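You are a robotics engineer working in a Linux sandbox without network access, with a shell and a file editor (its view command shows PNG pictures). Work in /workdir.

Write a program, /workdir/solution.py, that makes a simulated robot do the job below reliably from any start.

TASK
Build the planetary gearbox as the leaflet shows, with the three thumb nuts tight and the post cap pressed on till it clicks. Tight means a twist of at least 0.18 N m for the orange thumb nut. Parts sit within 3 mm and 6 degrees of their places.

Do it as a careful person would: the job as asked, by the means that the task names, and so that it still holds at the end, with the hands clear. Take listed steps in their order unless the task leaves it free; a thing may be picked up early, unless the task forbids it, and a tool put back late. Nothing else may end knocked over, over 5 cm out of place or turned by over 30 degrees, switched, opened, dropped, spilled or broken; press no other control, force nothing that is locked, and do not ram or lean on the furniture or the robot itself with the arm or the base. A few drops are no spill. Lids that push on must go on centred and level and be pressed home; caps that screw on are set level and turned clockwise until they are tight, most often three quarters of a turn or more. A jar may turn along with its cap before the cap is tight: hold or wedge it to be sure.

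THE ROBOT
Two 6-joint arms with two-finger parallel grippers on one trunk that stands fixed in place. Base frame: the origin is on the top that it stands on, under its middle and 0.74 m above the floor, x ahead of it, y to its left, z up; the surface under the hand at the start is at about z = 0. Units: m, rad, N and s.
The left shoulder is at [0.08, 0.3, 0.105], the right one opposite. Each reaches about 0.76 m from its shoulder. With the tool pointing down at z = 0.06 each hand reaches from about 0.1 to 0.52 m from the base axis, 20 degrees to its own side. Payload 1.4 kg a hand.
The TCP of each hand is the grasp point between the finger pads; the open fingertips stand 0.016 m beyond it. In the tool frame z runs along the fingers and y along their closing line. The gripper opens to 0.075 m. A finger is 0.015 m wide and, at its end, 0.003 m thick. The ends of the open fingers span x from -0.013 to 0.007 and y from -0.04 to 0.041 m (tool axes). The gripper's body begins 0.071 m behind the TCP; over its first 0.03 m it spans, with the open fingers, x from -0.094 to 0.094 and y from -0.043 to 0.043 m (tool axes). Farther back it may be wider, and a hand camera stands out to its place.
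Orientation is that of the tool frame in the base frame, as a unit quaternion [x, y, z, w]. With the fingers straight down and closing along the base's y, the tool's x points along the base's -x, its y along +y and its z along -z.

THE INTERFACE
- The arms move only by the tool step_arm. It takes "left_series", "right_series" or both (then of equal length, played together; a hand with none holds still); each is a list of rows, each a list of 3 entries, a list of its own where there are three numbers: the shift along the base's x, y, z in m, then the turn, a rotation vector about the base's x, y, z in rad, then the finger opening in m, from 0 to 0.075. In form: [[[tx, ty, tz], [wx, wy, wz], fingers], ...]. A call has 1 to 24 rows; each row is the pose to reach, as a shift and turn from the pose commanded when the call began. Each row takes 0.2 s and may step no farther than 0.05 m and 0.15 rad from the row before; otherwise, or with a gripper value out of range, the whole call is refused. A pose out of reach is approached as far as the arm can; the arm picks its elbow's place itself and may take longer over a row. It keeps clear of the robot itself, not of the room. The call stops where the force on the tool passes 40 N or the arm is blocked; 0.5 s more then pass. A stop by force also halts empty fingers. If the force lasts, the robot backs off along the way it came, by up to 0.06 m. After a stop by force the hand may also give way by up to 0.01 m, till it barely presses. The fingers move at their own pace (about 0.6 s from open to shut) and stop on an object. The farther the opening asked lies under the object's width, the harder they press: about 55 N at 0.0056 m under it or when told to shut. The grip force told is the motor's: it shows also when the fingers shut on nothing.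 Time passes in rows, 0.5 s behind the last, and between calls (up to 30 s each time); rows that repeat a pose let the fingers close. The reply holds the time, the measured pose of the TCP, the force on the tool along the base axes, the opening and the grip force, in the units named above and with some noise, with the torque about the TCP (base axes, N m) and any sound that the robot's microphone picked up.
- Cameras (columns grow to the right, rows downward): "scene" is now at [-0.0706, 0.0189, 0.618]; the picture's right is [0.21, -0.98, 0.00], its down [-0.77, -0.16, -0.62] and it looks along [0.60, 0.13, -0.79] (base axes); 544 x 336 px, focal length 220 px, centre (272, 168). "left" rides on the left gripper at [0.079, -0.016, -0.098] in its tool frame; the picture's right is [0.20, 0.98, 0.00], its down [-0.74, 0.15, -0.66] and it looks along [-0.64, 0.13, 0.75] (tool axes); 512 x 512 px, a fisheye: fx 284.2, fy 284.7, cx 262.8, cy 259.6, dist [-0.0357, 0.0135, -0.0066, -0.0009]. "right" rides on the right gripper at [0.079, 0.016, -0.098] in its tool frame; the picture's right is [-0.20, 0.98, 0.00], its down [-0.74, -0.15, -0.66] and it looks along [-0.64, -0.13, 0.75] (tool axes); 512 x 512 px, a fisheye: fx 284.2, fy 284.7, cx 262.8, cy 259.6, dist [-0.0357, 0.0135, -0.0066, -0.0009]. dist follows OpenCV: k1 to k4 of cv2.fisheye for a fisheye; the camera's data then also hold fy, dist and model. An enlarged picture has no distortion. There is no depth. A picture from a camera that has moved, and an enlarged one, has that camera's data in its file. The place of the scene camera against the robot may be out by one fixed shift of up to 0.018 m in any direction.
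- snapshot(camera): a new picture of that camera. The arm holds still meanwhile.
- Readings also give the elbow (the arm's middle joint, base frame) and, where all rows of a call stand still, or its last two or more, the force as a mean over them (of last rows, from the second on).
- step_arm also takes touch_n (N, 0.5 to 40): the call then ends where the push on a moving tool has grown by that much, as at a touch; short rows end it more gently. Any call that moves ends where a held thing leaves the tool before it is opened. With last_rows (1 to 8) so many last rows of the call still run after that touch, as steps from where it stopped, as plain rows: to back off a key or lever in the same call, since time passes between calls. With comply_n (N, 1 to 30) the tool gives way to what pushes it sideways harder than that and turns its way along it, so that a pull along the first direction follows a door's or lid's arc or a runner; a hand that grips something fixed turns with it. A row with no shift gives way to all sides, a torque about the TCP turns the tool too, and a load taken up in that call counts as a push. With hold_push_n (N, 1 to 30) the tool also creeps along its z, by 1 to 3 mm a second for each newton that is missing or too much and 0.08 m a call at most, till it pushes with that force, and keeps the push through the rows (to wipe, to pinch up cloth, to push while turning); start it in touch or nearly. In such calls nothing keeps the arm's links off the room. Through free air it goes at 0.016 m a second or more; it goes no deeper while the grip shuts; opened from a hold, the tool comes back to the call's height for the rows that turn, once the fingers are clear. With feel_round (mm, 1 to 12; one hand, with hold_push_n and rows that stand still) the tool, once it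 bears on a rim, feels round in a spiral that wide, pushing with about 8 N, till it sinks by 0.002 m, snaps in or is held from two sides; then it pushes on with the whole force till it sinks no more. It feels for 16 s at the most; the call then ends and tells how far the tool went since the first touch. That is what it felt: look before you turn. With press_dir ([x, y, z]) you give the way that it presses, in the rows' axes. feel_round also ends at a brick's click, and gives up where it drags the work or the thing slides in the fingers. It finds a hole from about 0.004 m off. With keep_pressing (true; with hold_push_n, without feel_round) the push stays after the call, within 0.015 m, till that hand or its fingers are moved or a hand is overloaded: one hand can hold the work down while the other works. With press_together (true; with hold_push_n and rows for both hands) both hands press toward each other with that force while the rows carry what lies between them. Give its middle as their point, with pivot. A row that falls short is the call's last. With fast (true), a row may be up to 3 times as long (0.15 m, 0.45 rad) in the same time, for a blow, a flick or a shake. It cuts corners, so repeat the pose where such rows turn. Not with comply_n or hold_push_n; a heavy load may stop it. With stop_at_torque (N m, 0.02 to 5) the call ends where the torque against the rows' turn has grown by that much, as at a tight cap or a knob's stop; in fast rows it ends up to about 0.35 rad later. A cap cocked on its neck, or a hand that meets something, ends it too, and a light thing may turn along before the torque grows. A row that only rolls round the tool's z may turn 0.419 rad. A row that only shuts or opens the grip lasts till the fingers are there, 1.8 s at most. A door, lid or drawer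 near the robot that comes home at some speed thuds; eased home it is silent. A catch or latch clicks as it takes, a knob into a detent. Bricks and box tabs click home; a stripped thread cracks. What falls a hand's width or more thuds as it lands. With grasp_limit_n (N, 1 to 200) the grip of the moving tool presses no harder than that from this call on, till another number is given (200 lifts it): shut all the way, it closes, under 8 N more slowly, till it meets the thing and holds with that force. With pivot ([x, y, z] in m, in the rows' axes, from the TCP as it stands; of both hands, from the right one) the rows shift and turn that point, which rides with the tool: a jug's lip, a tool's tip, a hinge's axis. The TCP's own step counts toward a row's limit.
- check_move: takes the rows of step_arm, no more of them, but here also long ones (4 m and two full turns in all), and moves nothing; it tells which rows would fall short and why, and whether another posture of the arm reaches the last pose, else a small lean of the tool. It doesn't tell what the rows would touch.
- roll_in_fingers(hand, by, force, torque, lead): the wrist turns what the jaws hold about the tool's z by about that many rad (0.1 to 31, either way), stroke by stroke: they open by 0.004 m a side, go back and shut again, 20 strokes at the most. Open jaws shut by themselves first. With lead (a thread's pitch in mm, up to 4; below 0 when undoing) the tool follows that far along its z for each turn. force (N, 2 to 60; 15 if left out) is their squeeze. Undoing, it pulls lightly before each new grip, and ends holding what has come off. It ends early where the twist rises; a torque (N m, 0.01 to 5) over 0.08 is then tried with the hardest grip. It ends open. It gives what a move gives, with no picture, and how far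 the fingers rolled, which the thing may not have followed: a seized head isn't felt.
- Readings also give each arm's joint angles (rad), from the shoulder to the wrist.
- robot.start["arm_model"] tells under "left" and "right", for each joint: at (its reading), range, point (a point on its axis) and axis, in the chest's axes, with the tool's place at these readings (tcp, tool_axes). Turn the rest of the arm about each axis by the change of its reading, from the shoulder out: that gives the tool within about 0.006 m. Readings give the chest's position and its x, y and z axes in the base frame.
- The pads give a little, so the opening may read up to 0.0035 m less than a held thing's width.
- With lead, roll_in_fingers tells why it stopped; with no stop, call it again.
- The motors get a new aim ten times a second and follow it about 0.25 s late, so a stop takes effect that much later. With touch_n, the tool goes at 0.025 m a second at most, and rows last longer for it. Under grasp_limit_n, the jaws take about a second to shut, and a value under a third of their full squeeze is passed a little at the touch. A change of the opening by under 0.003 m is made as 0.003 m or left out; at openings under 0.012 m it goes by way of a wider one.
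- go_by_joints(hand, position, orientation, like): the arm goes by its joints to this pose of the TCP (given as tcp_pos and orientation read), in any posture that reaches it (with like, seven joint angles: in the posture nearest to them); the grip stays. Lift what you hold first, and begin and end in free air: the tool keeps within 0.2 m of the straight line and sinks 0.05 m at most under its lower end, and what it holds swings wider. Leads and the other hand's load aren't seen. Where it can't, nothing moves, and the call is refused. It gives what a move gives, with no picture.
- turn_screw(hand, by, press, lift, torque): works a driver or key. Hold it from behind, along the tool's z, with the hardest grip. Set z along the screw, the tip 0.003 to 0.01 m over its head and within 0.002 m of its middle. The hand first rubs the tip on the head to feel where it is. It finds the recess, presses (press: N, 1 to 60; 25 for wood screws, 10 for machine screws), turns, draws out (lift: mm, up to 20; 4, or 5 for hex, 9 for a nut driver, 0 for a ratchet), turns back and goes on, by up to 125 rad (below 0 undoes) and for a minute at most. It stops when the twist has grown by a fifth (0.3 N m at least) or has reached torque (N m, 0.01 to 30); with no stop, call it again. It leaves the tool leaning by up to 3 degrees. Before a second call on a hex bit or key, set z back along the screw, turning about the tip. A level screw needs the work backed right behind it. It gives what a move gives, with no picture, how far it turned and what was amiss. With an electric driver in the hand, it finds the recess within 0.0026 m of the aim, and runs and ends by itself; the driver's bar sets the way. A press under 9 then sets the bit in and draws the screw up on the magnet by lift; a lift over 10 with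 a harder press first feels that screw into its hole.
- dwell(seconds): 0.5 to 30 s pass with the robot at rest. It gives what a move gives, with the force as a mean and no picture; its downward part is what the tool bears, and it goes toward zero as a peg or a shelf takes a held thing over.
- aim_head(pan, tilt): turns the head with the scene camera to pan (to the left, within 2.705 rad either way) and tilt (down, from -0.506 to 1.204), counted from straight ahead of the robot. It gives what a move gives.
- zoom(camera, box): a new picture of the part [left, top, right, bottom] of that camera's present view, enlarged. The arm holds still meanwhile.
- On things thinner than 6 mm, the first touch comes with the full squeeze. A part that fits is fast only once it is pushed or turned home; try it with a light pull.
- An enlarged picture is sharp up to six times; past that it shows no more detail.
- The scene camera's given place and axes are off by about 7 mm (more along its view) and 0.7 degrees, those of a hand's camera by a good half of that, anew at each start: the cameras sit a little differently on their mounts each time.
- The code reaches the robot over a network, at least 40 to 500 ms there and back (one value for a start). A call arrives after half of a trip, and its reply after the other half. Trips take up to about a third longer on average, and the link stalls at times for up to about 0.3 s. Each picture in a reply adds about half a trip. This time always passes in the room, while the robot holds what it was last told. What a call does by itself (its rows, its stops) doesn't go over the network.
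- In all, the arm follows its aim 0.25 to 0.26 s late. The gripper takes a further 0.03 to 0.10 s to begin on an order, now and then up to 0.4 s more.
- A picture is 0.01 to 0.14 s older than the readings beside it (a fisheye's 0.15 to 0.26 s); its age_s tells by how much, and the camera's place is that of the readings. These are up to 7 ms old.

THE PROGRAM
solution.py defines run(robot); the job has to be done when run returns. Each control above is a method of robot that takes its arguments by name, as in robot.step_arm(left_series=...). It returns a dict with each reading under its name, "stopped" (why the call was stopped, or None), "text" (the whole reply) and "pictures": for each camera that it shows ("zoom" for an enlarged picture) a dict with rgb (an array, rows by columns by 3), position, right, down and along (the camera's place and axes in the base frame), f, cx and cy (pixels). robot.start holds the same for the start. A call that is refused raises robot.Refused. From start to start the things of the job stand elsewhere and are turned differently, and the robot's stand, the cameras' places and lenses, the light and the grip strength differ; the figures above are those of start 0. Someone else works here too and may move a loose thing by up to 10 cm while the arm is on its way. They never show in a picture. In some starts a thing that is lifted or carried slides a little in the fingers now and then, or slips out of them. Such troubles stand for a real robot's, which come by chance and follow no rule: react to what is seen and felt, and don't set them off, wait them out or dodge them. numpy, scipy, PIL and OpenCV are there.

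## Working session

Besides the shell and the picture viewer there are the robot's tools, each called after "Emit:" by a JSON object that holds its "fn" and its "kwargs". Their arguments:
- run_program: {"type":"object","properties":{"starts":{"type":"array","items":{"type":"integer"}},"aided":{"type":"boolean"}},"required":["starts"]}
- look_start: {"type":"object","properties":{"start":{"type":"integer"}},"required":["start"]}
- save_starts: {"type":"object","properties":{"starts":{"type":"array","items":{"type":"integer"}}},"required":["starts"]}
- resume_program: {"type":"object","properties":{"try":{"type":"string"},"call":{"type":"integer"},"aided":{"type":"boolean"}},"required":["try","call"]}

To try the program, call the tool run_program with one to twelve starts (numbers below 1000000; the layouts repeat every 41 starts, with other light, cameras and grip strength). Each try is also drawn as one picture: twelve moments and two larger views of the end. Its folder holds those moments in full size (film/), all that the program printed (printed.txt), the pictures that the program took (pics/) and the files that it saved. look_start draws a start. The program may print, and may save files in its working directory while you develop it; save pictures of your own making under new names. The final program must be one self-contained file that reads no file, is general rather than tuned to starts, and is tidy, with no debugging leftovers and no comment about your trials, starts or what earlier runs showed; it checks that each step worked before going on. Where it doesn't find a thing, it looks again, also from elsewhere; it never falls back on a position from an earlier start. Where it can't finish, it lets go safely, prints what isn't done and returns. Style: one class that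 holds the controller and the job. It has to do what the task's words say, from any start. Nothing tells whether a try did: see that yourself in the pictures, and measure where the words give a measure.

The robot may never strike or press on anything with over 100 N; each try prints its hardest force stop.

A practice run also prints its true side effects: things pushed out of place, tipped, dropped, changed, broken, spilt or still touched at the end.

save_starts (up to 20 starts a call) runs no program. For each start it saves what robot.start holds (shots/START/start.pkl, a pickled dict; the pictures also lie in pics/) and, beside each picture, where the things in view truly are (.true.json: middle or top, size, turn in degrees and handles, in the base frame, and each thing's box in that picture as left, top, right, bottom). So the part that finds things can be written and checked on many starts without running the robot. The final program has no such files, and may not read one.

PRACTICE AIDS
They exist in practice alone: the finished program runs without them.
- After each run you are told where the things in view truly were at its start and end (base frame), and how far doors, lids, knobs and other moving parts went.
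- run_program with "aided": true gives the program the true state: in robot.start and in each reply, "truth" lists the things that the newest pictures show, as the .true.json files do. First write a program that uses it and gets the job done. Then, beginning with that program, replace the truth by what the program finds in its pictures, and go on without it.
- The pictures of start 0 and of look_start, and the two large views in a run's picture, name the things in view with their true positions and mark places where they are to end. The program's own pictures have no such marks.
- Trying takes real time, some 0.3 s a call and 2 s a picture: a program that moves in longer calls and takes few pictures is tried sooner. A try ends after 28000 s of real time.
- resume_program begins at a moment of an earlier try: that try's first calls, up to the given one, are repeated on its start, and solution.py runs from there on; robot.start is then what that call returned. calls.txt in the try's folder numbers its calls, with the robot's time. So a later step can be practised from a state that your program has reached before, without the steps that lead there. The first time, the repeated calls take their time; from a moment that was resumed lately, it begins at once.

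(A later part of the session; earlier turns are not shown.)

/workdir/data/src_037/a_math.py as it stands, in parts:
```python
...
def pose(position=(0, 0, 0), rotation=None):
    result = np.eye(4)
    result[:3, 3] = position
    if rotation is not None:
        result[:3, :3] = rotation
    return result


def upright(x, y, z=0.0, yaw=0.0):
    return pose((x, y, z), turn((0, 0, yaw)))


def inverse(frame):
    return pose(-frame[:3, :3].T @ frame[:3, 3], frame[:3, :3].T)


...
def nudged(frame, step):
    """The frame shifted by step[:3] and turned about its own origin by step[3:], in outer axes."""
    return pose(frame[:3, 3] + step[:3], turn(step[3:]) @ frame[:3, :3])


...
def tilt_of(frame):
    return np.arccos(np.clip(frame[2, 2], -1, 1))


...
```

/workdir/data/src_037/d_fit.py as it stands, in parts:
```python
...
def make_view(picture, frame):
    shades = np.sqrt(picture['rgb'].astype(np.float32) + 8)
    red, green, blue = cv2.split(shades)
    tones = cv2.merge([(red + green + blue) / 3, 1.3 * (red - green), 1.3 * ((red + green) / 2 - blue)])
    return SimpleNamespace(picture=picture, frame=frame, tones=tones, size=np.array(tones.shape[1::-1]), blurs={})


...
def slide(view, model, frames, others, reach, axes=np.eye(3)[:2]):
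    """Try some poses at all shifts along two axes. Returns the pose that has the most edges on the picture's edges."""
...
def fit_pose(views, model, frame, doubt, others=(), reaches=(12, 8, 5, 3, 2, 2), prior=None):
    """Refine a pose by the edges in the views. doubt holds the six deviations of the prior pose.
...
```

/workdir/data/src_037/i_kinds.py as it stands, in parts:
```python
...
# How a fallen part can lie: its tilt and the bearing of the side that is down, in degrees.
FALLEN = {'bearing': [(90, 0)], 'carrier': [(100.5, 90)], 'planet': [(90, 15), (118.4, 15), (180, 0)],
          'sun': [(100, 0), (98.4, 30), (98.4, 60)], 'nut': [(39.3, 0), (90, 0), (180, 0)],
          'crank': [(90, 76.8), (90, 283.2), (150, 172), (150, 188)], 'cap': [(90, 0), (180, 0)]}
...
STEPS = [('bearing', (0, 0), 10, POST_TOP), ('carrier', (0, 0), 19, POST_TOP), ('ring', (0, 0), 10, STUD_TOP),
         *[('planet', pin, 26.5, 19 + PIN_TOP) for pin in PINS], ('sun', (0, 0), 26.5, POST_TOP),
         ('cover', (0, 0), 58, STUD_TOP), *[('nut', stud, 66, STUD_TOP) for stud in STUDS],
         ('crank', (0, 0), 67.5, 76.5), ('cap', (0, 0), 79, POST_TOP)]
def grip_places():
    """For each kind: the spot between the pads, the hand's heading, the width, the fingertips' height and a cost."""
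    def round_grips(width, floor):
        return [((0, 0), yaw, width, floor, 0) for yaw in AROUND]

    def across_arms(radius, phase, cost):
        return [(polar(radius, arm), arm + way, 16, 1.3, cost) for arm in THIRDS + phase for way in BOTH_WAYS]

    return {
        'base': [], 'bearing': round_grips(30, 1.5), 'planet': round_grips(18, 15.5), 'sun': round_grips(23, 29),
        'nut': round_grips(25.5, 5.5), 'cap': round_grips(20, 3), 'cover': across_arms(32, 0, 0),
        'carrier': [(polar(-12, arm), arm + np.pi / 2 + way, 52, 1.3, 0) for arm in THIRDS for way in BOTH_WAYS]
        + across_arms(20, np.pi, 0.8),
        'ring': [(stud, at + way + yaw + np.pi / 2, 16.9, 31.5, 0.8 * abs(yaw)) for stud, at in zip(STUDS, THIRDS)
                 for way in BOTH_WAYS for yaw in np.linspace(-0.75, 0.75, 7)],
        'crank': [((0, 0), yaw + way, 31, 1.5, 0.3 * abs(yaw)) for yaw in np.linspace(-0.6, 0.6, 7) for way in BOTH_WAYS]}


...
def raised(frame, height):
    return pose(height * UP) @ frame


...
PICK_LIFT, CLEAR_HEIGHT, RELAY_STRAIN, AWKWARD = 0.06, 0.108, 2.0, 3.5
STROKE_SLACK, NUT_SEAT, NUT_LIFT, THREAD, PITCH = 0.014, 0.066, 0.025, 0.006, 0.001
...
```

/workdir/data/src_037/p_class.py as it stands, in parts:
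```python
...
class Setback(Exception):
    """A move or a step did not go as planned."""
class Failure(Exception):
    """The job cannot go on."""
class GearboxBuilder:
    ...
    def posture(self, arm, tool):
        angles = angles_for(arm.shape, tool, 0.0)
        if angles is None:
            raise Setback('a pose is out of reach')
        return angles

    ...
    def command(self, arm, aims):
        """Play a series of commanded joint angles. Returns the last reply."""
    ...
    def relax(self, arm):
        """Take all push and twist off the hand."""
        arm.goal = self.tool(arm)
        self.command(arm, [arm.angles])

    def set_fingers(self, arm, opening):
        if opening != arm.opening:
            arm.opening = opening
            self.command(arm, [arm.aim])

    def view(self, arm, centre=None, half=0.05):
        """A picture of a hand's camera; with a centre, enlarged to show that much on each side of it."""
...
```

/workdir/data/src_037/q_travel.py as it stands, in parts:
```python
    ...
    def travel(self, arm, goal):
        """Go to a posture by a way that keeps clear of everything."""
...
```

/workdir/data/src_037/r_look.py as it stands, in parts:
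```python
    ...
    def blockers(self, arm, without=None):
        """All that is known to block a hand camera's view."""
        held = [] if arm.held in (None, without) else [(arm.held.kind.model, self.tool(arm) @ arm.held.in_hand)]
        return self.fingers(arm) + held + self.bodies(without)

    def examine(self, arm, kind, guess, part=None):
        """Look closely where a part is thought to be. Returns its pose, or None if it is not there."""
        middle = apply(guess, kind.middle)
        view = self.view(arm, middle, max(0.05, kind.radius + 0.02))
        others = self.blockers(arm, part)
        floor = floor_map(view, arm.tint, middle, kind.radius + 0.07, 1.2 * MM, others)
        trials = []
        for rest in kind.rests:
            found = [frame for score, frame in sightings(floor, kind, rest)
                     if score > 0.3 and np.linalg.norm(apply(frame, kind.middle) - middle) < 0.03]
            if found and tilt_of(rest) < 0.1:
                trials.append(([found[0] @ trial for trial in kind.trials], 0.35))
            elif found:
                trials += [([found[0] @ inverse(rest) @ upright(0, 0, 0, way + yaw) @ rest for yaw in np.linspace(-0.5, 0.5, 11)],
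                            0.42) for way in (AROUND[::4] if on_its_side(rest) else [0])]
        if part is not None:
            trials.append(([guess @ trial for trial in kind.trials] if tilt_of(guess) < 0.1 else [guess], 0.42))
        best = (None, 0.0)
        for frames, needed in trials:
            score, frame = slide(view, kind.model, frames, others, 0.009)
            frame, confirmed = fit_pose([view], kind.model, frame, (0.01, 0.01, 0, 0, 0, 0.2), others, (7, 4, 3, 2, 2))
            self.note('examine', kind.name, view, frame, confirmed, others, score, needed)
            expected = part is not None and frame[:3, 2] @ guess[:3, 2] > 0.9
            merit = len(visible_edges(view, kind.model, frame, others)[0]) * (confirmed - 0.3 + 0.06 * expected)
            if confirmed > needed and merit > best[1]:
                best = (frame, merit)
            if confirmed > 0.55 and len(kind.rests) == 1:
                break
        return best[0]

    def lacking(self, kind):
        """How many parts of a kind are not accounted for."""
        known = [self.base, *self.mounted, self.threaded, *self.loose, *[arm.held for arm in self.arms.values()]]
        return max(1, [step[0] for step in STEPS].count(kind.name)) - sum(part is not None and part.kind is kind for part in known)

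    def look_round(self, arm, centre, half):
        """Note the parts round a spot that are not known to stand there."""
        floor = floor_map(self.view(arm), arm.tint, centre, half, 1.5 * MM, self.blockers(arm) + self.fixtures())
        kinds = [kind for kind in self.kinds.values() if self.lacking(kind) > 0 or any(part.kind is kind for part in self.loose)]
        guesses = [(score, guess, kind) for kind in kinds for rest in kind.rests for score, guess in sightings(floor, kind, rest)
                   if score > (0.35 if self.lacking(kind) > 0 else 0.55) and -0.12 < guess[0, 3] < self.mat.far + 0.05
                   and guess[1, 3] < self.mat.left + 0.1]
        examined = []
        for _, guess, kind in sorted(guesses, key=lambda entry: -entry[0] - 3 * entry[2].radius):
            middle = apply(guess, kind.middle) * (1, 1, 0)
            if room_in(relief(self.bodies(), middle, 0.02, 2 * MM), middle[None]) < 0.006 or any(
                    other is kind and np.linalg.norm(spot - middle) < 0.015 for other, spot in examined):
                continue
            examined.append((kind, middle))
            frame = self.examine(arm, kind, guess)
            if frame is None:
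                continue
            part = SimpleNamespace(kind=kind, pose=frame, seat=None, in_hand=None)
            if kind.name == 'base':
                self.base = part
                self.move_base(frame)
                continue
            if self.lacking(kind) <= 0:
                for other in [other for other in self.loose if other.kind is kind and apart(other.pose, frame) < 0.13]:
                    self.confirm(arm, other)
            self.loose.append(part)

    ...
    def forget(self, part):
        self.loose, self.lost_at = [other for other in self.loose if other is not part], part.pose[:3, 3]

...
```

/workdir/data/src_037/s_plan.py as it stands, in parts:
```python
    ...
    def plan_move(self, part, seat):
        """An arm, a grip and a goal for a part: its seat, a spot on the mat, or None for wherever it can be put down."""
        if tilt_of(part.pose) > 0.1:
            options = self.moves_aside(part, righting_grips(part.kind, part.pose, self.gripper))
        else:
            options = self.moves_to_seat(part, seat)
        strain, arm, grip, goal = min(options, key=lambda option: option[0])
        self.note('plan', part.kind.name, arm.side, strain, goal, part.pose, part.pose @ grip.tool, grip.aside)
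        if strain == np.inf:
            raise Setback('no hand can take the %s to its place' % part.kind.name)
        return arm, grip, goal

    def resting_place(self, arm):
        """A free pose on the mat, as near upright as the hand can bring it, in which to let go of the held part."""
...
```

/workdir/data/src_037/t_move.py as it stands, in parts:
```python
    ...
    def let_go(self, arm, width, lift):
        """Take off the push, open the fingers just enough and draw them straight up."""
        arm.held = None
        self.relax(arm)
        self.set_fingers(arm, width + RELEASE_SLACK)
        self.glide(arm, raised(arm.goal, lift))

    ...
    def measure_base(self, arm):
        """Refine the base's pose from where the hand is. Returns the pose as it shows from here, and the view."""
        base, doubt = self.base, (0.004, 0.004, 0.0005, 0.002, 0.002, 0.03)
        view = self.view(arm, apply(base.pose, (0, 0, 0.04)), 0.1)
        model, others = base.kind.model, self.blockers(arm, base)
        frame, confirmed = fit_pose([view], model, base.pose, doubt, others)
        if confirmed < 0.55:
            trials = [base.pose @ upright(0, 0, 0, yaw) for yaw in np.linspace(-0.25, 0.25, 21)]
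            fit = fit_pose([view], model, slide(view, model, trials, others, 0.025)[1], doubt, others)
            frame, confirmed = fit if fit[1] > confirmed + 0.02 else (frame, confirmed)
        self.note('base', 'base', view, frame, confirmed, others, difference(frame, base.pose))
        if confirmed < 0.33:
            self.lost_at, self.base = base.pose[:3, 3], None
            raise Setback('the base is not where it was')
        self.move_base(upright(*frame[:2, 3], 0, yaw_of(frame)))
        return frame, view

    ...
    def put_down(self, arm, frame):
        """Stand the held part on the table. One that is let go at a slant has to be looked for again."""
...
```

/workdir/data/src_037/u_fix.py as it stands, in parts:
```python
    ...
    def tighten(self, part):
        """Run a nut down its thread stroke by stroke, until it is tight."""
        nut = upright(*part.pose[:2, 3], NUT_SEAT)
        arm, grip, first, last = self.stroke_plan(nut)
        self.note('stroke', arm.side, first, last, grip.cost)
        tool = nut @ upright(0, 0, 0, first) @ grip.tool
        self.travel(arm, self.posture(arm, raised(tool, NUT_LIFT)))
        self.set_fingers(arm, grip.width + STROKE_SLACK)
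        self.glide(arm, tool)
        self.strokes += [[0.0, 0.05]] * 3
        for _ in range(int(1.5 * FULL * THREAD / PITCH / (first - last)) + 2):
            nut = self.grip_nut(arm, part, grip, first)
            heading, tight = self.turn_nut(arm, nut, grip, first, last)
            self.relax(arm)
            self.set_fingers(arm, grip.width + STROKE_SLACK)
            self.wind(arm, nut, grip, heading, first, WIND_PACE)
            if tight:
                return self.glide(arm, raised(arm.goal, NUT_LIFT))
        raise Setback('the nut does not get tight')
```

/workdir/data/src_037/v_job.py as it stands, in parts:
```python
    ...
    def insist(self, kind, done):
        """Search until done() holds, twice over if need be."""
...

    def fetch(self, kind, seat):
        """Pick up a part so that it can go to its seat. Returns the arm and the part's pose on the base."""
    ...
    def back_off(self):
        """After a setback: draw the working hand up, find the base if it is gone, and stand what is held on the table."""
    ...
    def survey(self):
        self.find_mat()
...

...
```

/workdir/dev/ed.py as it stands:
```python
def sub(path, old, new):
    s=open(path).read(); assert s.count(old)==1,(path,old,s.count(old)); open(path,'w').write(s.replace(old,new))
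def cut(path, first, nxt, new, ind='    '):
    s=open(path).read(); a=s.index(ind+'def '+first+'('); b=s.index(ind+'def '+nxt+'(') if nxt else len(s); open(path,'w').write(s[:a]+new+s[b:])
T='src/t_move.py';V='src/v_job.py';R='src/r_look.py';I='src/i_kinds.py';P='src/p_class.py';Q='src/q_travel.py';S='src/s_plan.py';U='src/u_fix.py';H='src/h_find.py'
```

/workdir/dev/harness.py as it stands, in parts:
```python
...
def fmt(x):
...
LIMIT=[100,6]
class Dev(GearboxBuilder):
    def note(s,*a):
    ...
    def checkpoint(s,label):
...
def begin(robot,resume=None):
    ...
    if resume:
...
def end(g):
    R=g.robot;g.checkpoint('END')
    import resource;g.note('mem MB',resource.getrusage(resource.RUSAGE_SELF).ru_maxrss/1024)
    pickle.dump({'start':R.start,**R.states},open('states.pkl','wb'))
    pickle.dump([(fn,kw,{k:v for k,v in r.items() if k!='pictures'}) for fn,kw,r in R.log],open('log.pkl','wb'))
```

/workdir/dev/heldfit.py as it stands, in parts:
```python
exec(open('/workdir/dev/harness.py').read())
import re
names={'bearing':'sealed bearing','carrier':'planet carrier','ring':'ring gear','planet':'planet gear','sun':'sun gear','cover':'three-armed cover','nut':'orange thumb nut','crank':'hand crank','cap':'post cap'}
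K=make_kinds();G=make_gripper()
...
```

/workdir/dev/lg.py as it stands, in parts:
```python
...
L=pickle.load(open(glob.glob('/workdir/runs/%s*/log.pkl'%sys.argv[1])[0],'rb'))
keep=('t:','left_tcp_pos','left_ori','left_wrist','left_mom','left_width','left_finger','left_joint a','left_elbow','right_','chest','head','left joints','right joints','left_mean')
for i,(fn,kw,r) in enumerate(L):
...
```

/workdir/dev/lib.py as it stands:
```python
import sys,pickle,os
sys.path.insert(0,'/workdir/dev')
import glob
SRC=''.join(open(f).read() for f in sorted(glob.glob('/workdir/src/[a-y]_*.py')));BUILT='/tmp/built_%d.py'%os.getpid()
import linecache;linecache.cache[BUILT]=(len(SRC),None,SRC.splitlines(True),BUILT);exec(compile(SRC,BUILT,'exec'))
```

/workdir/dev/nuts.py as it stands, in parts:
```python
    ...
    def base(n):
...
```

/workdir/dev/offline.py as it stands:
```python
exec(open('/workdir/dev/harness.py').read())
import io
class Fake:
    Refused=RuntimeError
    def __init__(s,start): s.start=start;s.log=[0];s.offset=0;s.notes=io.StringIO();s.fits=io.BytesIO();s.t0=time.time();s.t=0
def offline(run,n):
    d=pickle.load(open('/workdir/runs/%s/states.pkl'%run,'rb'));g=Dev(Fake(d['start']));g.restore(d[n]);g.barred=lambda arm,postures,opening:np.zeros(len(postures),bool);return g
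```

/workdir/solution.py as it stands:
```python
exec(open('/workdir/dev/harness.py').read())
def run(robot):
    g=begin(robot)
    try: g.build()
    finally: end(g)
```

```bash
cd /workdir && python - <<'E'
exec(open('dev/ed.py').read())
sub(T,'''        if confirmed < 0.55:
            trials = [base.pose @ upright(0, 0, 0, yaw) for yaw in np.linspace(-0.25, 0.25, 21)]
            fit = fit_pose([view], model, slide(view, model, trials, others, 0.025)[1], doubt, others)
            frame, confirmed = fit if fit[1] > confirmed + 0.02 else (frame, confirmed)
''','''        guide = next((part for part in self.mounted if part.kind.name == 'cover'), base)
        for reach in (0.008, 0.025):
            if confirmed > 0.55:
                break
            trial, hiding = guide.pose, self.blockers(arm, guide)
            for span in (reach, 0.004):
                trials = [trial @ upright(0, 0, 0, yaw) for yaw in np.linspace(-12, 12, 17) * span]
                _, trial = slide(view, guide.kind.model, trials, hiding, span)
            trial, _ = fit_pose([view], guide.kind.model, trial, doubt, hiding)
            fit = fit_pose([view], model, trial @ inverse(guide.pose) @ base.pose, doubt, others)
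            frame, confirmed = fit if fit[1] > confirmed + 0.02 else (frame, confirmed)
''')
sub(T,'"""Refine the base\'s pose from where the hand is. Returns the pose as it shows from here, and the view."""',
 '"""Refine the base\'s pose; if it has slid, search more widely. Returns the pose as it shows from here, and the view."""')
sub(U,'''            self.relax(arm)
            self.set_fingers(arm, grip.width + STROKE_SLACK)
            self.wind''','''            self.set_fingers(arm, grip.width + STROKE_SLACK)
            self.wind''')
sub(I,"16.9, 31.5, 0.8","16.9, 32.7, 0.8")
sub(I,"""'planet': [(90, 15), (118.4, 15), (180, 0)],
          'sun': [(100, 0), (98.4, 30), (98.4, 60)], 'nut'""","""'planet': [(90, 15), (119.5, 15), (180, 0)],
          'sun': [(99.5, 0)], 'nut'""")
sub(R,'''            score, frame = slide(view, kind.model, frames, others, 0.009)
            frame, confirmed = fit_pose([view], kind.model, frame, (0.01, 0.01, 0, 0, 0, 0.2), others, (7, 4, 3, 2, 2))
''','''            score, frame = slide(view, kind.model, frames, others, 0.009)
            fallen = tilt_of(frame) > 0.1
            if fallen:
                frames = [nudged(frame, yaw * np.eye(6)[5]) @ roll for yaw in np.linspace(-0.1, 0.1, 5) for roll in kind.trials]
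                score, frame = slide(view, kind.model, frames, others, 0.004)
            if score < 0.2:
                continue
            doubt = (0.01, 0.01, 0.001 * fallen, 0.05 * fallen, 0.05 * fallen, 0.2)
            frame, confirmed = fit_pose([view], kind.model, frame, doubt, others, (7, 4, 3, 2, 2))
''')
sub(R,"guess[0, 3] < self.mat.far + 0.05","guess[0, 3] < self.mat.far + 0.025")
sub(S,'''        if strain == np.inf:
            raise Setback('no hand can take''','''        if strain == np.inf:
            self.forget(part)
            raise Setback('no hand can take''')
E
cat > dev/topple.py <<'E'
exec(open('/workdir/dev/harness.py').read())
LIMIT[:]=[75,8]
class Top(Dev):
    drop_at=None;inject=False
    def swing(s,arm,*corners):
        if arm.held is not None and s.inject: s.inject=False;s.drop_at=s.rng.uniform(0.05,0.5)
        super().swing(arm,*corners)
    def series(s,arm,aims,opening):
        d=super().series(arm,aims,opening)
        if s.drop_at is not None:
            rows=d[arm.side+'_series'];k=int(s.drop_at*len(rows));s.drop_at=None
            for r in rows[k:k+3]: r[2]=min(arm.width+0.012,0.075)
        return d
def truth(g,name):
    NM={'bearing':'sealed bearing','carrier':'planet carrier','ring':'ring gear','planet':'planet gear','sun':'sun gear','cover':'three-armed cover','nut':'orange thumb nut','crank':'hand crank','cap':'post cap'}
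    r=g.robot.snapshot(camera='scene')
    return ' '.join('(%.0f %.0f %.0f t%d)'%(*np.array(t['centre'])*1e3,t['tilt']) for t in r.get('truth') or [] if t['name']==NM[name])
def run(robot):
    g=begin(robot);g.__class__=Top;g.rng=np.random.default_rng(int(abs(robot.start['left_tcp_pos'][0])*1e7)+int(robot.start['pictures']['scene']['rgb'].sum()))
    try:
        g.survey();seen=set()
        for i in [*g.rng.permutation([0,1,2,3,6,7,8,11,12]),3,8,12,11,6]:
            name,place,height,entry=STEPS[i];kind=g.kinds[name];seat=upright(*np.multiply(place,MM),height*MM)
            if g.lacking(kind)>0: continue
            g.checkpoint('TEST '+name);g.nset=0;g.spoilt=[];dropped=upset=False
            try:
                for _ in range(8):
                    try:
                        if upset: g.back_off();upset=False
                        if dropped: g.insist(kind,lambda:g.lacking(kind)<=0)
                        if dropped and all(tilt_of(p.pose)<0.1 for p in g.loose): g.note('RESULT ok',name,truth(g,name));break
                        arm,goal=g.fetch(kind,seat)
                        if not dropped:
                            g.inject=dropped=True
                            try:
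                                g.travel(arm,g.posture(arm,raised(g.base.pose@goal@inverse(arm.held.in_hand),CLEAR_HEIGHT-goal[2,3])))
                                for _ in range(2): g.command(arm,[arm.aim]*3)
                            finally: g.note('DROPPED',name,truth(g,name));g.inject=False
                        g.put_down(arm,g.resting_place(arm))
                    except Setback as e:
                        g.note('SETBACK',e);upset,kind.rests=True,kind.rests[:1]+kind.falls
                else: raise Failure('loop')
            except Failure as e:
                g.note('RESULT FAIL',name,e,truth(g,name));g.loose=[p for p in g.loose if tilt_of(p.pose)<0.1];kind.rests=kind.rests[:1]
                g.back_off()
    finally: end(g)
E
python -c "exec(open('dev/topple.py').read()); print('ok')"; cat dev/rec.py; grep -n "def on_its_side" -A3 src/*.py
```

```text
ok
import pickle
class Rec:
    """records all calls of the robot"""
    def __init__(s,robot): s.robot=robot;s.start=robot.start;s.Refused=robot.Refused;s.log=[('start',{},robot.start)];s.tag=None;s.t=0
    def __getattr__(s,fn):
        def f(**kw):
            r=getattr(s.robot,fn)(**kw);s.t=r.get('t',s.t)
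            s.log.append((fn,{} if fn=='check_move' else dict(kw,tag=s.tag),{k:v for k,v in r.items() if k!='pictures'}));return r
        return f
src/a_math.py:64:def on_its_side(frame):
src/a_math.py-65-    return 0.1 < tilt_of(frame) < 3
src/a_math.py-66-
src/a_math.py-67-
```

```bash
cd /workdir && sed -i 's/fallen = tilt_of(frame) > 0.1/fallen = on_its_side(frame)/' src/r_look.py && cat > /tmp/e.py <<'E'
exec(open('/workdir/dev/offline.py').read())
def load(run,only=None):
    F=[];h=open('/workdir/runs/%s/fits.pkl'%run,'rb')
    while h.peek(1):
        f=pickle.load(h)
        if f['n'] in only and f['what']=='examine': F.append(f)
    return F
for run,n0,ns in (('037_start20',372,[502,517,607,733,808,651]),):
    g=offline(run,n0);F=load(run,ns);arm=g.arms['left']
    for n in ns:
        f=max([f for f in F if f['n']==n],key=lambda f:f['conf']);p=dict(f['picture']);p['rgb']=cv2.imdecode(np.frombuffer(p['rgb'],np.uint8),1)
        k=g.kinds[f['kind']];k.rests=k.rests[:1]+k.falls
        g.view=lambda *a:make_view(p,f['cam']);g.blockers=lambda *a:[(g.gripper.blockers[m] if isinstance(m,int) else g.kinds[m].model,q) for m,q in f['others']]
        g.robot.notes=io.StringIO();t=time.time()
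        r=g.examine(arm,k,f['frame']);print(n,None if r is None else fmt(r),time.time()-t);print(g.robot.notes.getvalue())
E
python /tmp/e.py
```

```text
502 (178.6 495.0 20.7 y90.6 t120.2) 3.4097635746002197
0 examine planet  (176.1 499.2 16.6 y-1.4 t90.0) 0.2022  0.2011 0.42
0 examine planet  (178.6 495.0 20.7 y90.6 t120.2) 0.5861  0.4801 0.42

517 (177.9 495.1 20.6 y90.6 t120.2) 3.2616512775421143
0 examine planet  (177.9 501.5 16.6 y81.3 t90.5) 0.2066  0.2127 0.42
0 examine planet  (177.9 495.1 20.6 y90.6 t120.2) 0.5603  0.4109 0.42

607 (177.2 495.5 20.6 y90.7 t120.1) 3.258751392364502
0 examine planet  (177.2 495.5 20.6 y90.7 t120.1) 0.5842  0.4768 0.42

733 (177.2 495.5 20.9 y90.5 t120.3) 3.41745924949646
0 examine planet  (184.1 501.7 16.7 y43.7 t90.3) 0.2741  0.2388 0.42
0 examine planet  (191.6 513.6 16.6 y-126.1 t90.4) 0.3102  0.2261 0.42
0 examine planet  (177.2 495.5 20.9 y90.5 t120.3) 0.6693  0.4459 0.42
0 examine planet  (176.1 491.9 20.9 y106.1 t119.7) 0.2725  0.2275 0.42
0 examine planet  (197.4 512.3 20.8 y-120.6 t119.9) 0.2375  0.2129 0.42
0 examine planet  (192.3 514.8 20.9 y-137.1 t119.7) 0.2366  0.2012 0.42
0 examine planet  (181.5 497.7 20.8 y50.7 t119.9) 0.3009  0.2352 0.42

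808 None 3.4087886810302734

651 None 3.178896903991699
```

```bash
cd /workdir && cp dev/topple.py solution.py && rm -rf runs/02* runs/030* runs/031* runs/032*
```

```text
(no output)
```

Emit:
{"fn": "run_program", "kwargs": {"starts": [205,207,209,212,214,217,221,225], "aided": true}}

```text
start 205: the program ran to its end; ended at 1705 s after 1462 calls; force stops 0; side effects: none; picture: runs/038_start205/film.png
truly, at the start (base frame, m): gearbox base middle [0.408, 0.011, 0.045], turned -179.0 degrees; sealed bearing middle [0.22, 0.308, 0.005], turned -121.0 degrees; planet carrier middle [0.286, 0.167, 0.016], turned -156.0 degrees; ring gear middle [0.396, 0.404, 0.024], turned 6.0 degrees; planet gear middle [0.433, 0.251, 0.014], turned 36.0 degrees; planet gear middle [0.074, 0.157, 0.014], turned 63.0 degrees; planet gear middle [0.247, 0.473, 0.014], turned -177.0 degrees; sun gear middle [0.15, -0.02, 0.025], turned -165.0 degrees; three-armed cover middle [0.331, -0.175, 0.004], turned -172.0 degrees; hand crank middle [0.343, 0.282, 0.018], turned 84.0 degrees; orange thumb nut middle [0.207, 0.027, 0.008], turned -112.0 degrees; orange thumb nut middle [0.114, -0.171, 0.008], turned 164.0 degrees; orange thumb nut middle [0.185, 0.083, 0.008], turned 62.0 degrees; post cap middle [0.374, 0.212, 0.008], turned 122.0 degrees; driver module middle [0.395, -0.283, 0.019], turned -90.0 degrees; yellow fuse middle [0.395, -0.348, 0.017], turned -90.0 degrees
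truly, at the end (base frame, m): gearbox base middle [0.408, 0.011, 0.045], turned -179.0 degrees; sealed bearing middle [0.286, 0.269, 0.005], turned -138.0 degrees; planet carrier middle [0.31, 0.145, 0.016], turned -158.0 degrees; ring gear middle [0.428, 0.414, 0.024], turned -8.0 degrees; planet gear middle [0.216, 0.239, 0.014], turned -97.0 degrees; planet gear middle [0.277, 0.035, 0.014], turned 27.0 degrees; sun gear middle [0.316, 0.009, 0.014], turned -119.0 degrees; three-armed cover middle [0.348, -0.16, 0.004], turned -171.0 degrees; hand crank middle [0.354, 0.25, 0.018], turned 47.0 degrees; orange thumb nut middle [0.226, 0.131, 0.008], turned -109.0 degrees; orange thumb nut middle [0.114, -0.171, 0.008], turned 164.0 degrees; orange thumb nut middle [0.246, 0.084, 0.008], turned 68.0 degrees; post cap middle [0.359, 0.317, 0.008], turned -116.0 degrees; driver module middle [0.245, -0.283, 0.019], turned -90.0 degrees; driver module middle [0.195, -0.283, 0.019], turned -90.0 degrees; driver module middle [0.295, -0.283, 0.019], turned -90.0 degrees

start 207: the program ran to its end; ended at 1151 s after 1312 calls; force stops 0; side effects: none; picture: runs/038_start207/film.png
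truly, at the start (base frame, m): gearbox base middle [0.229, 0.104, 0.045], turned -87.0 degrees; sealed bearing middle [0.356, -0.032, 0.005], turned 60.0 degrees; planet carrier middle [0.169, 0.414, 0.016], turned 159.0 degrees; ring gear middle [0.346, 0.319, 0.024], turned -9.0 degrees; planet gear middle [0.396, 0.053, 0.014], turned -134.0 degrees; planet gear middle [0.175, 0.254, 0.014], turned -164.0 degrees; planet gear middle [0.087, 0.175, 0.014], turned -148.0 degrees; sun gear middle [0.258, -0.26, 0.025], turned 169.0 degrees; three-armed cover middle [0.353, -0.136, 0.004], turned -85.0 degrees; hand crank middle [0.109, -0.02, 0.018], turned 92.0 degrees; orange thumb nut middle [0.41, -0.002, 0.008], turned -12.0 degrees; orange thumb nut middle [0.063, -0.104, 0.008], turned 129.0 degrees; orange thumb nut middle [0.195, -0.093, 0.008], turned 54.0 degrees; post cap middle [0.292, -0.033, 0.008], turned -87.0 degrees; driver module middle [0.345, -0.333, 0.019], turned -90.0 degrees; radio module middle [0.395, -0.398, 0.024], turned -90.0 degrees
truly, at the end (base frame, m): gearbox base middle [0.229, 0.104, 0.045], turned -87.0 degrees; sealed bearing middle [0.35, -0.031, 0.005], turned 88.0 degrees; planet carrier middle [0.175, 0.421, 0.016], turned 159.0 degrees; ring gear middle [0.313, 0.243, 0.024], turned -34.0 degrees; planet gear middle [0.396, 0.053, 0.014], turned -134.0 degrees; planet gear middle [0.175, 0.254, 0.014], turned -164.0 degrees; planet gear middle [0.041, 0.168, 0.014], turned -109.0 degrees; sun gear middle [0.352, -0.214, 0.014], turned -85.0 degrees; three-armed cover middle [0.355, -0.136, 0.004], turned -84.0 degrees; hand crank middle [0.129, -0.042, 0.018], turned 96.0 degrees; orange thumb nut middle [0.41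, -0.002, 0.008], turned -12.0 degrees; orange thumb nut middle [0.063, -0.104, 0.008], turned 129.0 degrees; orange thumb nut middle [0.21, -0.072, 0.008], turned 58.0 degrees; post cap middle [0.282, -0.026, 0.008], turned -76.0 degrees; leaflet middle [0.566, 0.1, 0.133], turned -91.0 degrees; driver module middle [0.345, -0.333, 0.019], turned -90.0 degrees

start 209: the program ran to its end; ended at 1736 s after 1507 calls; force stops 1, the hardest at 46 N; side effects: none; picture: runs/038_start209/film.png
truly, at the start (base frame, m): gearbox base middle [0.334, 0.249, 0.045], turned -92.0 degrees; sealed bearing middle [0.428, 0.403, 0.005], turned 50.0 degrees; planet carrier middle [0.467, 0.257, 0.016], turned -2.0 degrees; ring gear middle [0.463, 0.536, 0.024], turned -4.0 degrees; planet gear middle [0.181, 0.208, 0.014], turned -179.0 degrees; planet gear middle [0.184, 0.527, 0.014], turned 26.0 degrees; sun gear middle [0.324, -0.073, 0.025], turned 74.0 degrees; three-armed cover middle [0.469, 0.079, 0.004], turned -110.0 degrees; hand crank middle [0.231, 0.099, 0.018], turned -71.0 degrees; orange thumb nut middle [0.528, 0.19, 0.008], turned 138.0 degrees; orange thumb nut middle [0.205, 0.327, 0.008], turned -84.0 degrees; orange thumb nut middle [0.236, 0.022, 0.008], turned 155.0 degrees; post cap middle [0.377, 0.437, 0.008], turned -62.0 degrees; fan cover middle [0.46, -0.368, 0.034], turned -90.0 degrees; terminal plug middle [0.395, -0.198, 0.019], turned -90.0 degrees; yellow fuse middle [0.445, -0.198, 0.017], turned -90.0 degrees
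truly, at the end (base frame, m): gearbox base middle [0.334, 0.249, 0.045], turned -92.0 degrees; planet carrier middle [0.472, 0.26, 0.016], turned 2.0 degrees; ring gear middle [0.328, 0.436, 0.024], turned 50.0 degrees; planet gear middle [0.215, 0.209, 0.014], turned -158.0 degrees; planet gear middle [0.184, 0.527, 0.014], turned 26.0 degrees; sun gear middle [0.368, 0.055, 0.025], turned 111.0 degrees; three-armed cover middle [0.47, 0.079, 0.004], turned -110.0 degrees; hand crank middle [0.32, 0.063, 0.018], turned -57.0 degrees; orange thumb nut middle [0.266, 0.02, 0.008], turned 176.0 degrees; orange thumb nut middle [0.236, 0.023, 0.008], turned 156.0 degrees; driver module middle [0.395, -0.133, 0.019], turned -90.0 degrees; driver module middle [0.345, -0.133, 0.019], turned -90.0 degrees; driver module middle [0.445, -0.133, 0.019], turned -90.0 degrees; driver holder middle [0.345, -0.133, 0.007], turned -90.0 degrees; driver module middle [0.295, -0.133, 0.019], turned -90.0 degrees; driver module middle [0.245, -0.133, 0.019], turned -90.0 degrees

start 212: the program ran to its end; ended at 1008 s after 1422 calls; force stops 0; side effects: none; picture: runs/038_start212/film.png
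truly, at the start (base frame, m): gearbox base middle [0.287, 0.003, 0.045], turned -95.0 degrees; sealed bearing middle [0.156, 0.167, 0.005], turned 77.0 degrees; planet carrier middle [0.447, -0.083, 0.016], turned 48.0 degrees; ring gear middle [0.368, 0.306, 0.024], turned 31.0 degrees; planet gear middle [0.13, 0.028, 0.014], turned 175.0 degrees; planet gear middle [0.444, 0.158, 0.014], turned 53.0 degrees; planet gear middle [0.173, 0.255, 0.014], turned 72.0 degrees; sun gear middle [0.451, 0.059, 0.025], turned 167.0 degrees; three-armed cover middle [0.426, -0.26, 0.004], turned 133.0 degrees; hand crank middle [0.237, -0.146, 0.018], turned 61.0 degrees; orange thumb nut middle [0.169, -0.213, 0.008], turned -158.0 degrees; orange thumb nut middle [0.285, -0.24, 0.008], turned 107.0 degrees; orange thumb nut middle [0.147, -0.054, 0.008], turned -148.0 degrees; post cap middle [0.279, 0.162, 0.008], turned -174.0 degrees; driver module middle [0.395, -0.383, 0.019], turned -90.0 degrees; driver module middle [0.345, -0.383, 0.019], turned -90.0 degrees
truly, at the end (base frame, m): gearbox base middle [0.287, 0.003, 0.045], turned -95.0 degrees; sealed bearing middle [0.161, 0.158, 0.005], turned 76.0 degrees; planet carrier middle [0.389, -0.078, 0.016], turned 33.0 degrees; ring gear middle [0.365, 0.237, 0.024], turned 25.0 degrees; planet gear middle [0.091, 0.009, 0.014], turned 13.0 degrees; planet gear middle [0.444, 0.158, 0.014], turned 53.0 degrees; planet gear middle [0.173, 0.255, 0.014], turned 72.0 degrees; sun gear middle [0.444, 0.054, 0.025], turned 166.0 degrees; three-armed cover middle [0.413, -0.192, 0.004], turned 140.0 degrees; hand crank middle [0.212, -0.075, 0.018], turned 131.0 degrees; orange thumb nut middle [0.169, -0.213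, 0.008], turned -158.0 degrees; orange thumb nut middle [0.285, -0.24, 0.008], turned 107.0 degrees; orange thumb nut middle [0.147, -0.079, 0.01], turned -135.0 degrees; post cap middle [0.296, 0.14, 0.008], turned -98.0 degrees; leaflet middle [0.615, 0.068, 0.133], turned -90.0 degrees; driver module middle [0.295, -0.383, 0.019], turned -90.0 degrees

start 214: the program ran to its end; ended at 1472 s after 953 calls; force stops 0; side effects: none; picture: runs/038_start214/film.png
truly, at the start (base frame, m): gearbox base middle [0.372, 0.03, 0.045], turned -87.0 degrees; sealed bearing middle [0.481, 0.017, 0.005], turned 92.0 degrees; planet carrier middle [0.155, -0.035, 0.016], turned 155.0 degrees; ring gear middle [0.435, 0.235, 0.024], turned 36.0 degrees; planet gear middle [0.215, 0.267, 0.014], turned -152.0 degrees; planet gear middle [0.165, 0.166, 0.014], turned -111.0 degrees; planet gear middle [0.367, 0.366, 0.014], turned -107.0 degrees; sun gear middle [0.203, 0.085, 0.025], turned -150.0 degrees; three-armed cover middle [0.335, -0.282, 0.004], turned 90.0 degrees; hand crank middle [0.451, -0.157, 0.018], turned -17.0 degrees; orange thumb nut middle [0.127, -0.193, 0.008], turned -12.0 degrees; orange thumb nut middle [0.241, -0.165, 0.008], turned -124.0 degrees; orange thumb nut middle [0.26, -0.01, 0.008], turned 177.0 degrees; post cap middle [0.367, -0.158, 0.008], turned -44.0 degrees; driver module middle [0.395, -0.383, 0.019], turned -90.0 degrees; driver module middle [0.445, -0.383, 0.019], turned -90.0 degrees
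truly, at the end (base frame, m): gearbox base middle [0.372, 0.03, 0.045], turned -87.0 degrees; sealed bearing middle [0.487, 0.014, 0.005], turned 95.0 degrees; planet carrier middle [0.159, -0.043, 0.016], turned 167.0 degrees; ring gear middle [0.426, 0.208, 0.024], turned 36.0 degrees; planet gear middle [0.227, -0.072, 0.014], turned 116.0 degrees; planet gear middle [0.314, -0.219, 0.014], turned -93.0 degrees; planet gear middle [0.367, 0.366, 0.014], turned -107.0 degrees; sun gear middle [0.226, 0.068, 0.025], turned -141.0 degrees; three-armed cover middle [0.362, -0.237, 0.004], turned 101.0 degrees; hand crank middle [0.456, -0.168, 0.018], turned -78.0 degrees; orange thumb nut middle [0.127, -0.193, 0.008], turned -12.0 degrees; orange thumb nut middle [0.241, -0.165, 0.008], turned -124.0 degrees; orange thumb nut middle [0.264, -0.018, 0.008], turned 179.0 degrees; post cap middle [0.282, 0.16, 0.008], turned 81.0 degrees; leaflet middle [0.657, 0.057, 0.133], turned -91.0 degrees; driver module middle [0.345, -0.383, 0.019], turned -90.0 degrees

start 217: the program ran to its end; ended at 2268 s after 1574 calls; force stops 0; side effects: none; picture: runs/038_start217/film.png
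truly, at the start (base frame, m): gearbox base middle [0.379, 0.14, 0.045], turned -56.0 degrees; sealed bearing middle [0.267, 0.411, 0.005], turned 96.0 degrees; planet carrier middle [0.282, 0.328, 0.016], turned -79.0 degrees; ring gear middle [0.445, 0.349, 0.024], turned 69.0 degrees; planet gear middle [0.196, 0.478, 0.014], turned 149.0 degrees; planet gear middle [0.143, 0.169, 0.014], turned 14.0 degrees; planet gear middle [0.249, 0.08, 0.014], turned 178.0 degrees; sun gear middle [0.127, 0.02, 0.025], turned 119.0 degrees; three-armed cover middle [0.469, -0.05, 0.004], turned -91.0 degrees; hand crank middle [0.275, -0.044, 0.018], turned 30.0 degrees; orange thumb nut middle [0.252, -0.124, 0.008], turned 31.0 degrees; orange thumb nut middle [0.356, -0.036, 0.008], turned 140.0 degrees; orange thumb nut middle [0.184, 0.051, 0.008], turned 92.0 degrees; terminal plug middle [0.395, -0.298, 0.019], turned -90.0 degrees; yellow fuse middle [0.445, -0.298, 0.017], turned -90.0 degrees; plug-in relay middle [0.345, -0.298, 0.019], turned -90.0 degrees
truly, at the end (base frame, m): gearbox base middle [0.379, 0.14, 0.045], turned -56.0 degrees; planet carrier middle [0.286, 0.338, 0.016], turned -85.0 degrees; ring gear middle [0.392, 0.346, 0.024], turned 76.0 degrees; planet gear middle [0.196, 0.478, 0.014], turned 149.0 degrees; planet gear middle [0.251, 0.039, 0.014], turned 136.0 degrees; planet gear middle [0.203, 0.193, 0.014], turned 111.0 degrees; sun gear middle [0.178, 0.016, 0.014], turned -166.0 degrees; three-armed cover middle [0.46, -0.02, 0.004], turned -87.0 degrees; hand crank middle [0.344, -0.014, 0.018], turned -52.0 degrees; orange thumb nut middle [0.252, -0.124, 0.008], turned 31.0 degrees; orange thumb nut middle [0.182, -0.034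, 0.008], turned 48.0 degrees; orange thumb nut middle [0.204, -0.02, 0.008], turned -124.0 degrees; post cap middle [0.334, 0.379, 0.01], turned 142.0 degrees; leaflet middle [0.641, 0.197, 0.133], turned -89.0 degrees; driver module middle [0.395, -0.233, 0.019], turned -90.0 degrees; driver module middle [0.345, -0.233, 0.019], turned -90.0 degrees

start 221: the program ran to its end; ended at 1100 s after 803 calls; force stops 0; side effects: none; picture: runs/038_start221/film.png
truly, at the start (base frame, m): gearbox base middle [0.354, 0.009, 0.045], turned -174.0 degrees; sealed bearing middle [0.422, 0.271, 0.005], turned 59.0 degrees; planet carrier middle [0.332, 0.186, 0.016], turned 15.0 degrees; ring gear middle [0.269, 0.33, 0.024], turned 118.0 degrees; planet gear middle [0.142, 0.081, 0.014], turned -40.0 degrees; planet gear middle [0.25, 0.125, 0.014], turned 140.0 degrees; planet gear middle [0.483, 0.159, 0.014], turned 63.0 degrees; sun gear middle [0.452, -0.122, 0.025], turned -105.0 degrees; three-armed cover middle [0.273, -0.176, 0.004], turned 87.0 degrees; hand crank middle [0.487, 0.088, 0.018], turned -139.0 degrees; orange thumb nut middle [0.387, -0.211, 0.008], turned 124.0 degrees; orange thumb nut middle [0.214, -0.044, 0.008], turned -147.0 degrees; orange thumb nut middle [0.169, -0.16, 0.008], turned 180.0 degrees; post cap middle [0.506, -0.054, 0.008], turned -157.0 degrees; driver module middle [0.395, -0.383, 0.019], turned -90.0 degrees; driver module middle [0.445, -0.383, 0.019], turned -90.0 degrees
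truly, at the end (base frame, m): gearbox base middle [0.354, 0.009, 0.045], turned -174.0 degrees; sealed bearing middle [0.414, 0.19, 0.005], turned 44.0 degrees; planet carrier middle [0.345, 0.146, 0.016], turned -3.0 degrees; ring gear middle [0.321, 0.334, 0.024], turned 114.0 degrees; planet gear middle [0.142, 0.081, 0.014], turned -40.0 degrees; planet gear middle [0.268, 0.132, 0.014], turned 170.0 degrees; planet gear middle [0.483, 0.159, 0.014], turned 63.0 degrees; sun gear middle [0.451, -0.119, 0.025], turned -105.0 degrees; three-armed cover middle [0.269, -0.176, 0.004], turned 87.0 degrees; hand crank middle [0.51, 0.101, 0.018], turned -152.0 degrees; orange thumb nut middle [0.387, -0.211, 0.008], turned 124.0 degrees; orange thumb nut middle [0.218, -0.047, 0.008], turned -148.0 degrees; orange thumb nut middle [0.169, -0.16, 0.008], turned 180.0 degrees; post cap middle [0.226, -0.111, 0.008], turned 77.0 degrees; leaflet middle [0.654, -0.004, 0.133], turned -88.0 degrees; driver module middle [0.395, -0.383, 0.019], turned -90.0 degrees

start 225: the program ran to its end; ended at 2851 s after 1732 calls; force stops 0; side effects: none; picture: runs/038_start225/film.png
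truly, at the start (base frame, m): gearbox base middle [0.369, 0.256, 0.045], turned -83.0 degrees; sealed bearing middle [0.205, 0.152, 0.005], turned 154.0 degrees; planet carrier middle [0.471, 0.425, 0.016], turned -3.0 degrees; ring gear middle [0.446, 0.554, 0.024], turned -16.0 degrees; planet gear middle [0.257, 0.585, 0.014], turned 157.0 degrees; planet gear middle [0.079, 0.446, 0.014], turned 14.0 degrees; planet gear middle [0.502, 0.331, 0.014], turned 30.0 degrees; sun gear middle [0.104, 0.115, 0.025], turned 49.0 degrees; three-armed cover middle [0.352, 0.077, 0.004], turned 171.0 degrees; hand crank middle [0.401, -0.067, 0.018], turned -10.0 degrees; orange thumb nut middle [0.318, -0.028, 0.008], turned -148.0 degrees; orange thumb nut middle [0.251, 0.318, 0.008], turned -118.0 degrees; orange thumb nut middle [0.074, 0.057, 0.008], turned 132.0 degrees; post cap middle [0.405, 0.403, 0.008], turned -15.0 degrees; fan cover middle [0.46, -0.368, 0.034], turned -90.0 degrees; terminal plug middle [0.395, -0.198, 0.019], turned -90.0 degrees
truly, at the end (base frame, m): gearbox base middle [0.369, 0.256, 0.045], turned -83.0 degrees; sealed bearing middle [0.21, 0.155, 0.005], turned 153.0 degrees; planet carrier middle [0.468, 0.4, 0.016], turned -1.0 degrees; ring gear middle [0.416, 0.529, 0.024], turned -27.0 degrees; planet gear middle [0.257, 0.585, 0.014], turned 157.0 degrees; planet gear middle [0.079, 0.446, 0.014], turned 14.0 degrees; planet gear middle [0.484, 0.312, 0.014], turned 23.0 degrees; sun gear middle [0.234, 0.13, 0.025], turned 113.0 degrees; three-armed cover middle [0.369, 0.119, 0.004], turned -169.0 degrees; hand crank middle [0.289, 0.02, 0.02], turned 108.0 degrees; orange thumb nut middle [0.307, 0.051, 0.008],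 turned 165.0 degrees; orange thumb nut middle [0.329, 0.369, 0.008], turned -38.0 degrees; orange thumb nut middle [0.074, 0.057, 0.008], turned 132.0 degrees; post cap middle [0.407, 0.406, 0.008], turned -15.0 degrees; leaflet middle [0.661, 0.237, 0.133], turned -90.0 degrees; driver module middle [0.295, -0.133, 0.019], turned -90.0 degrees
```

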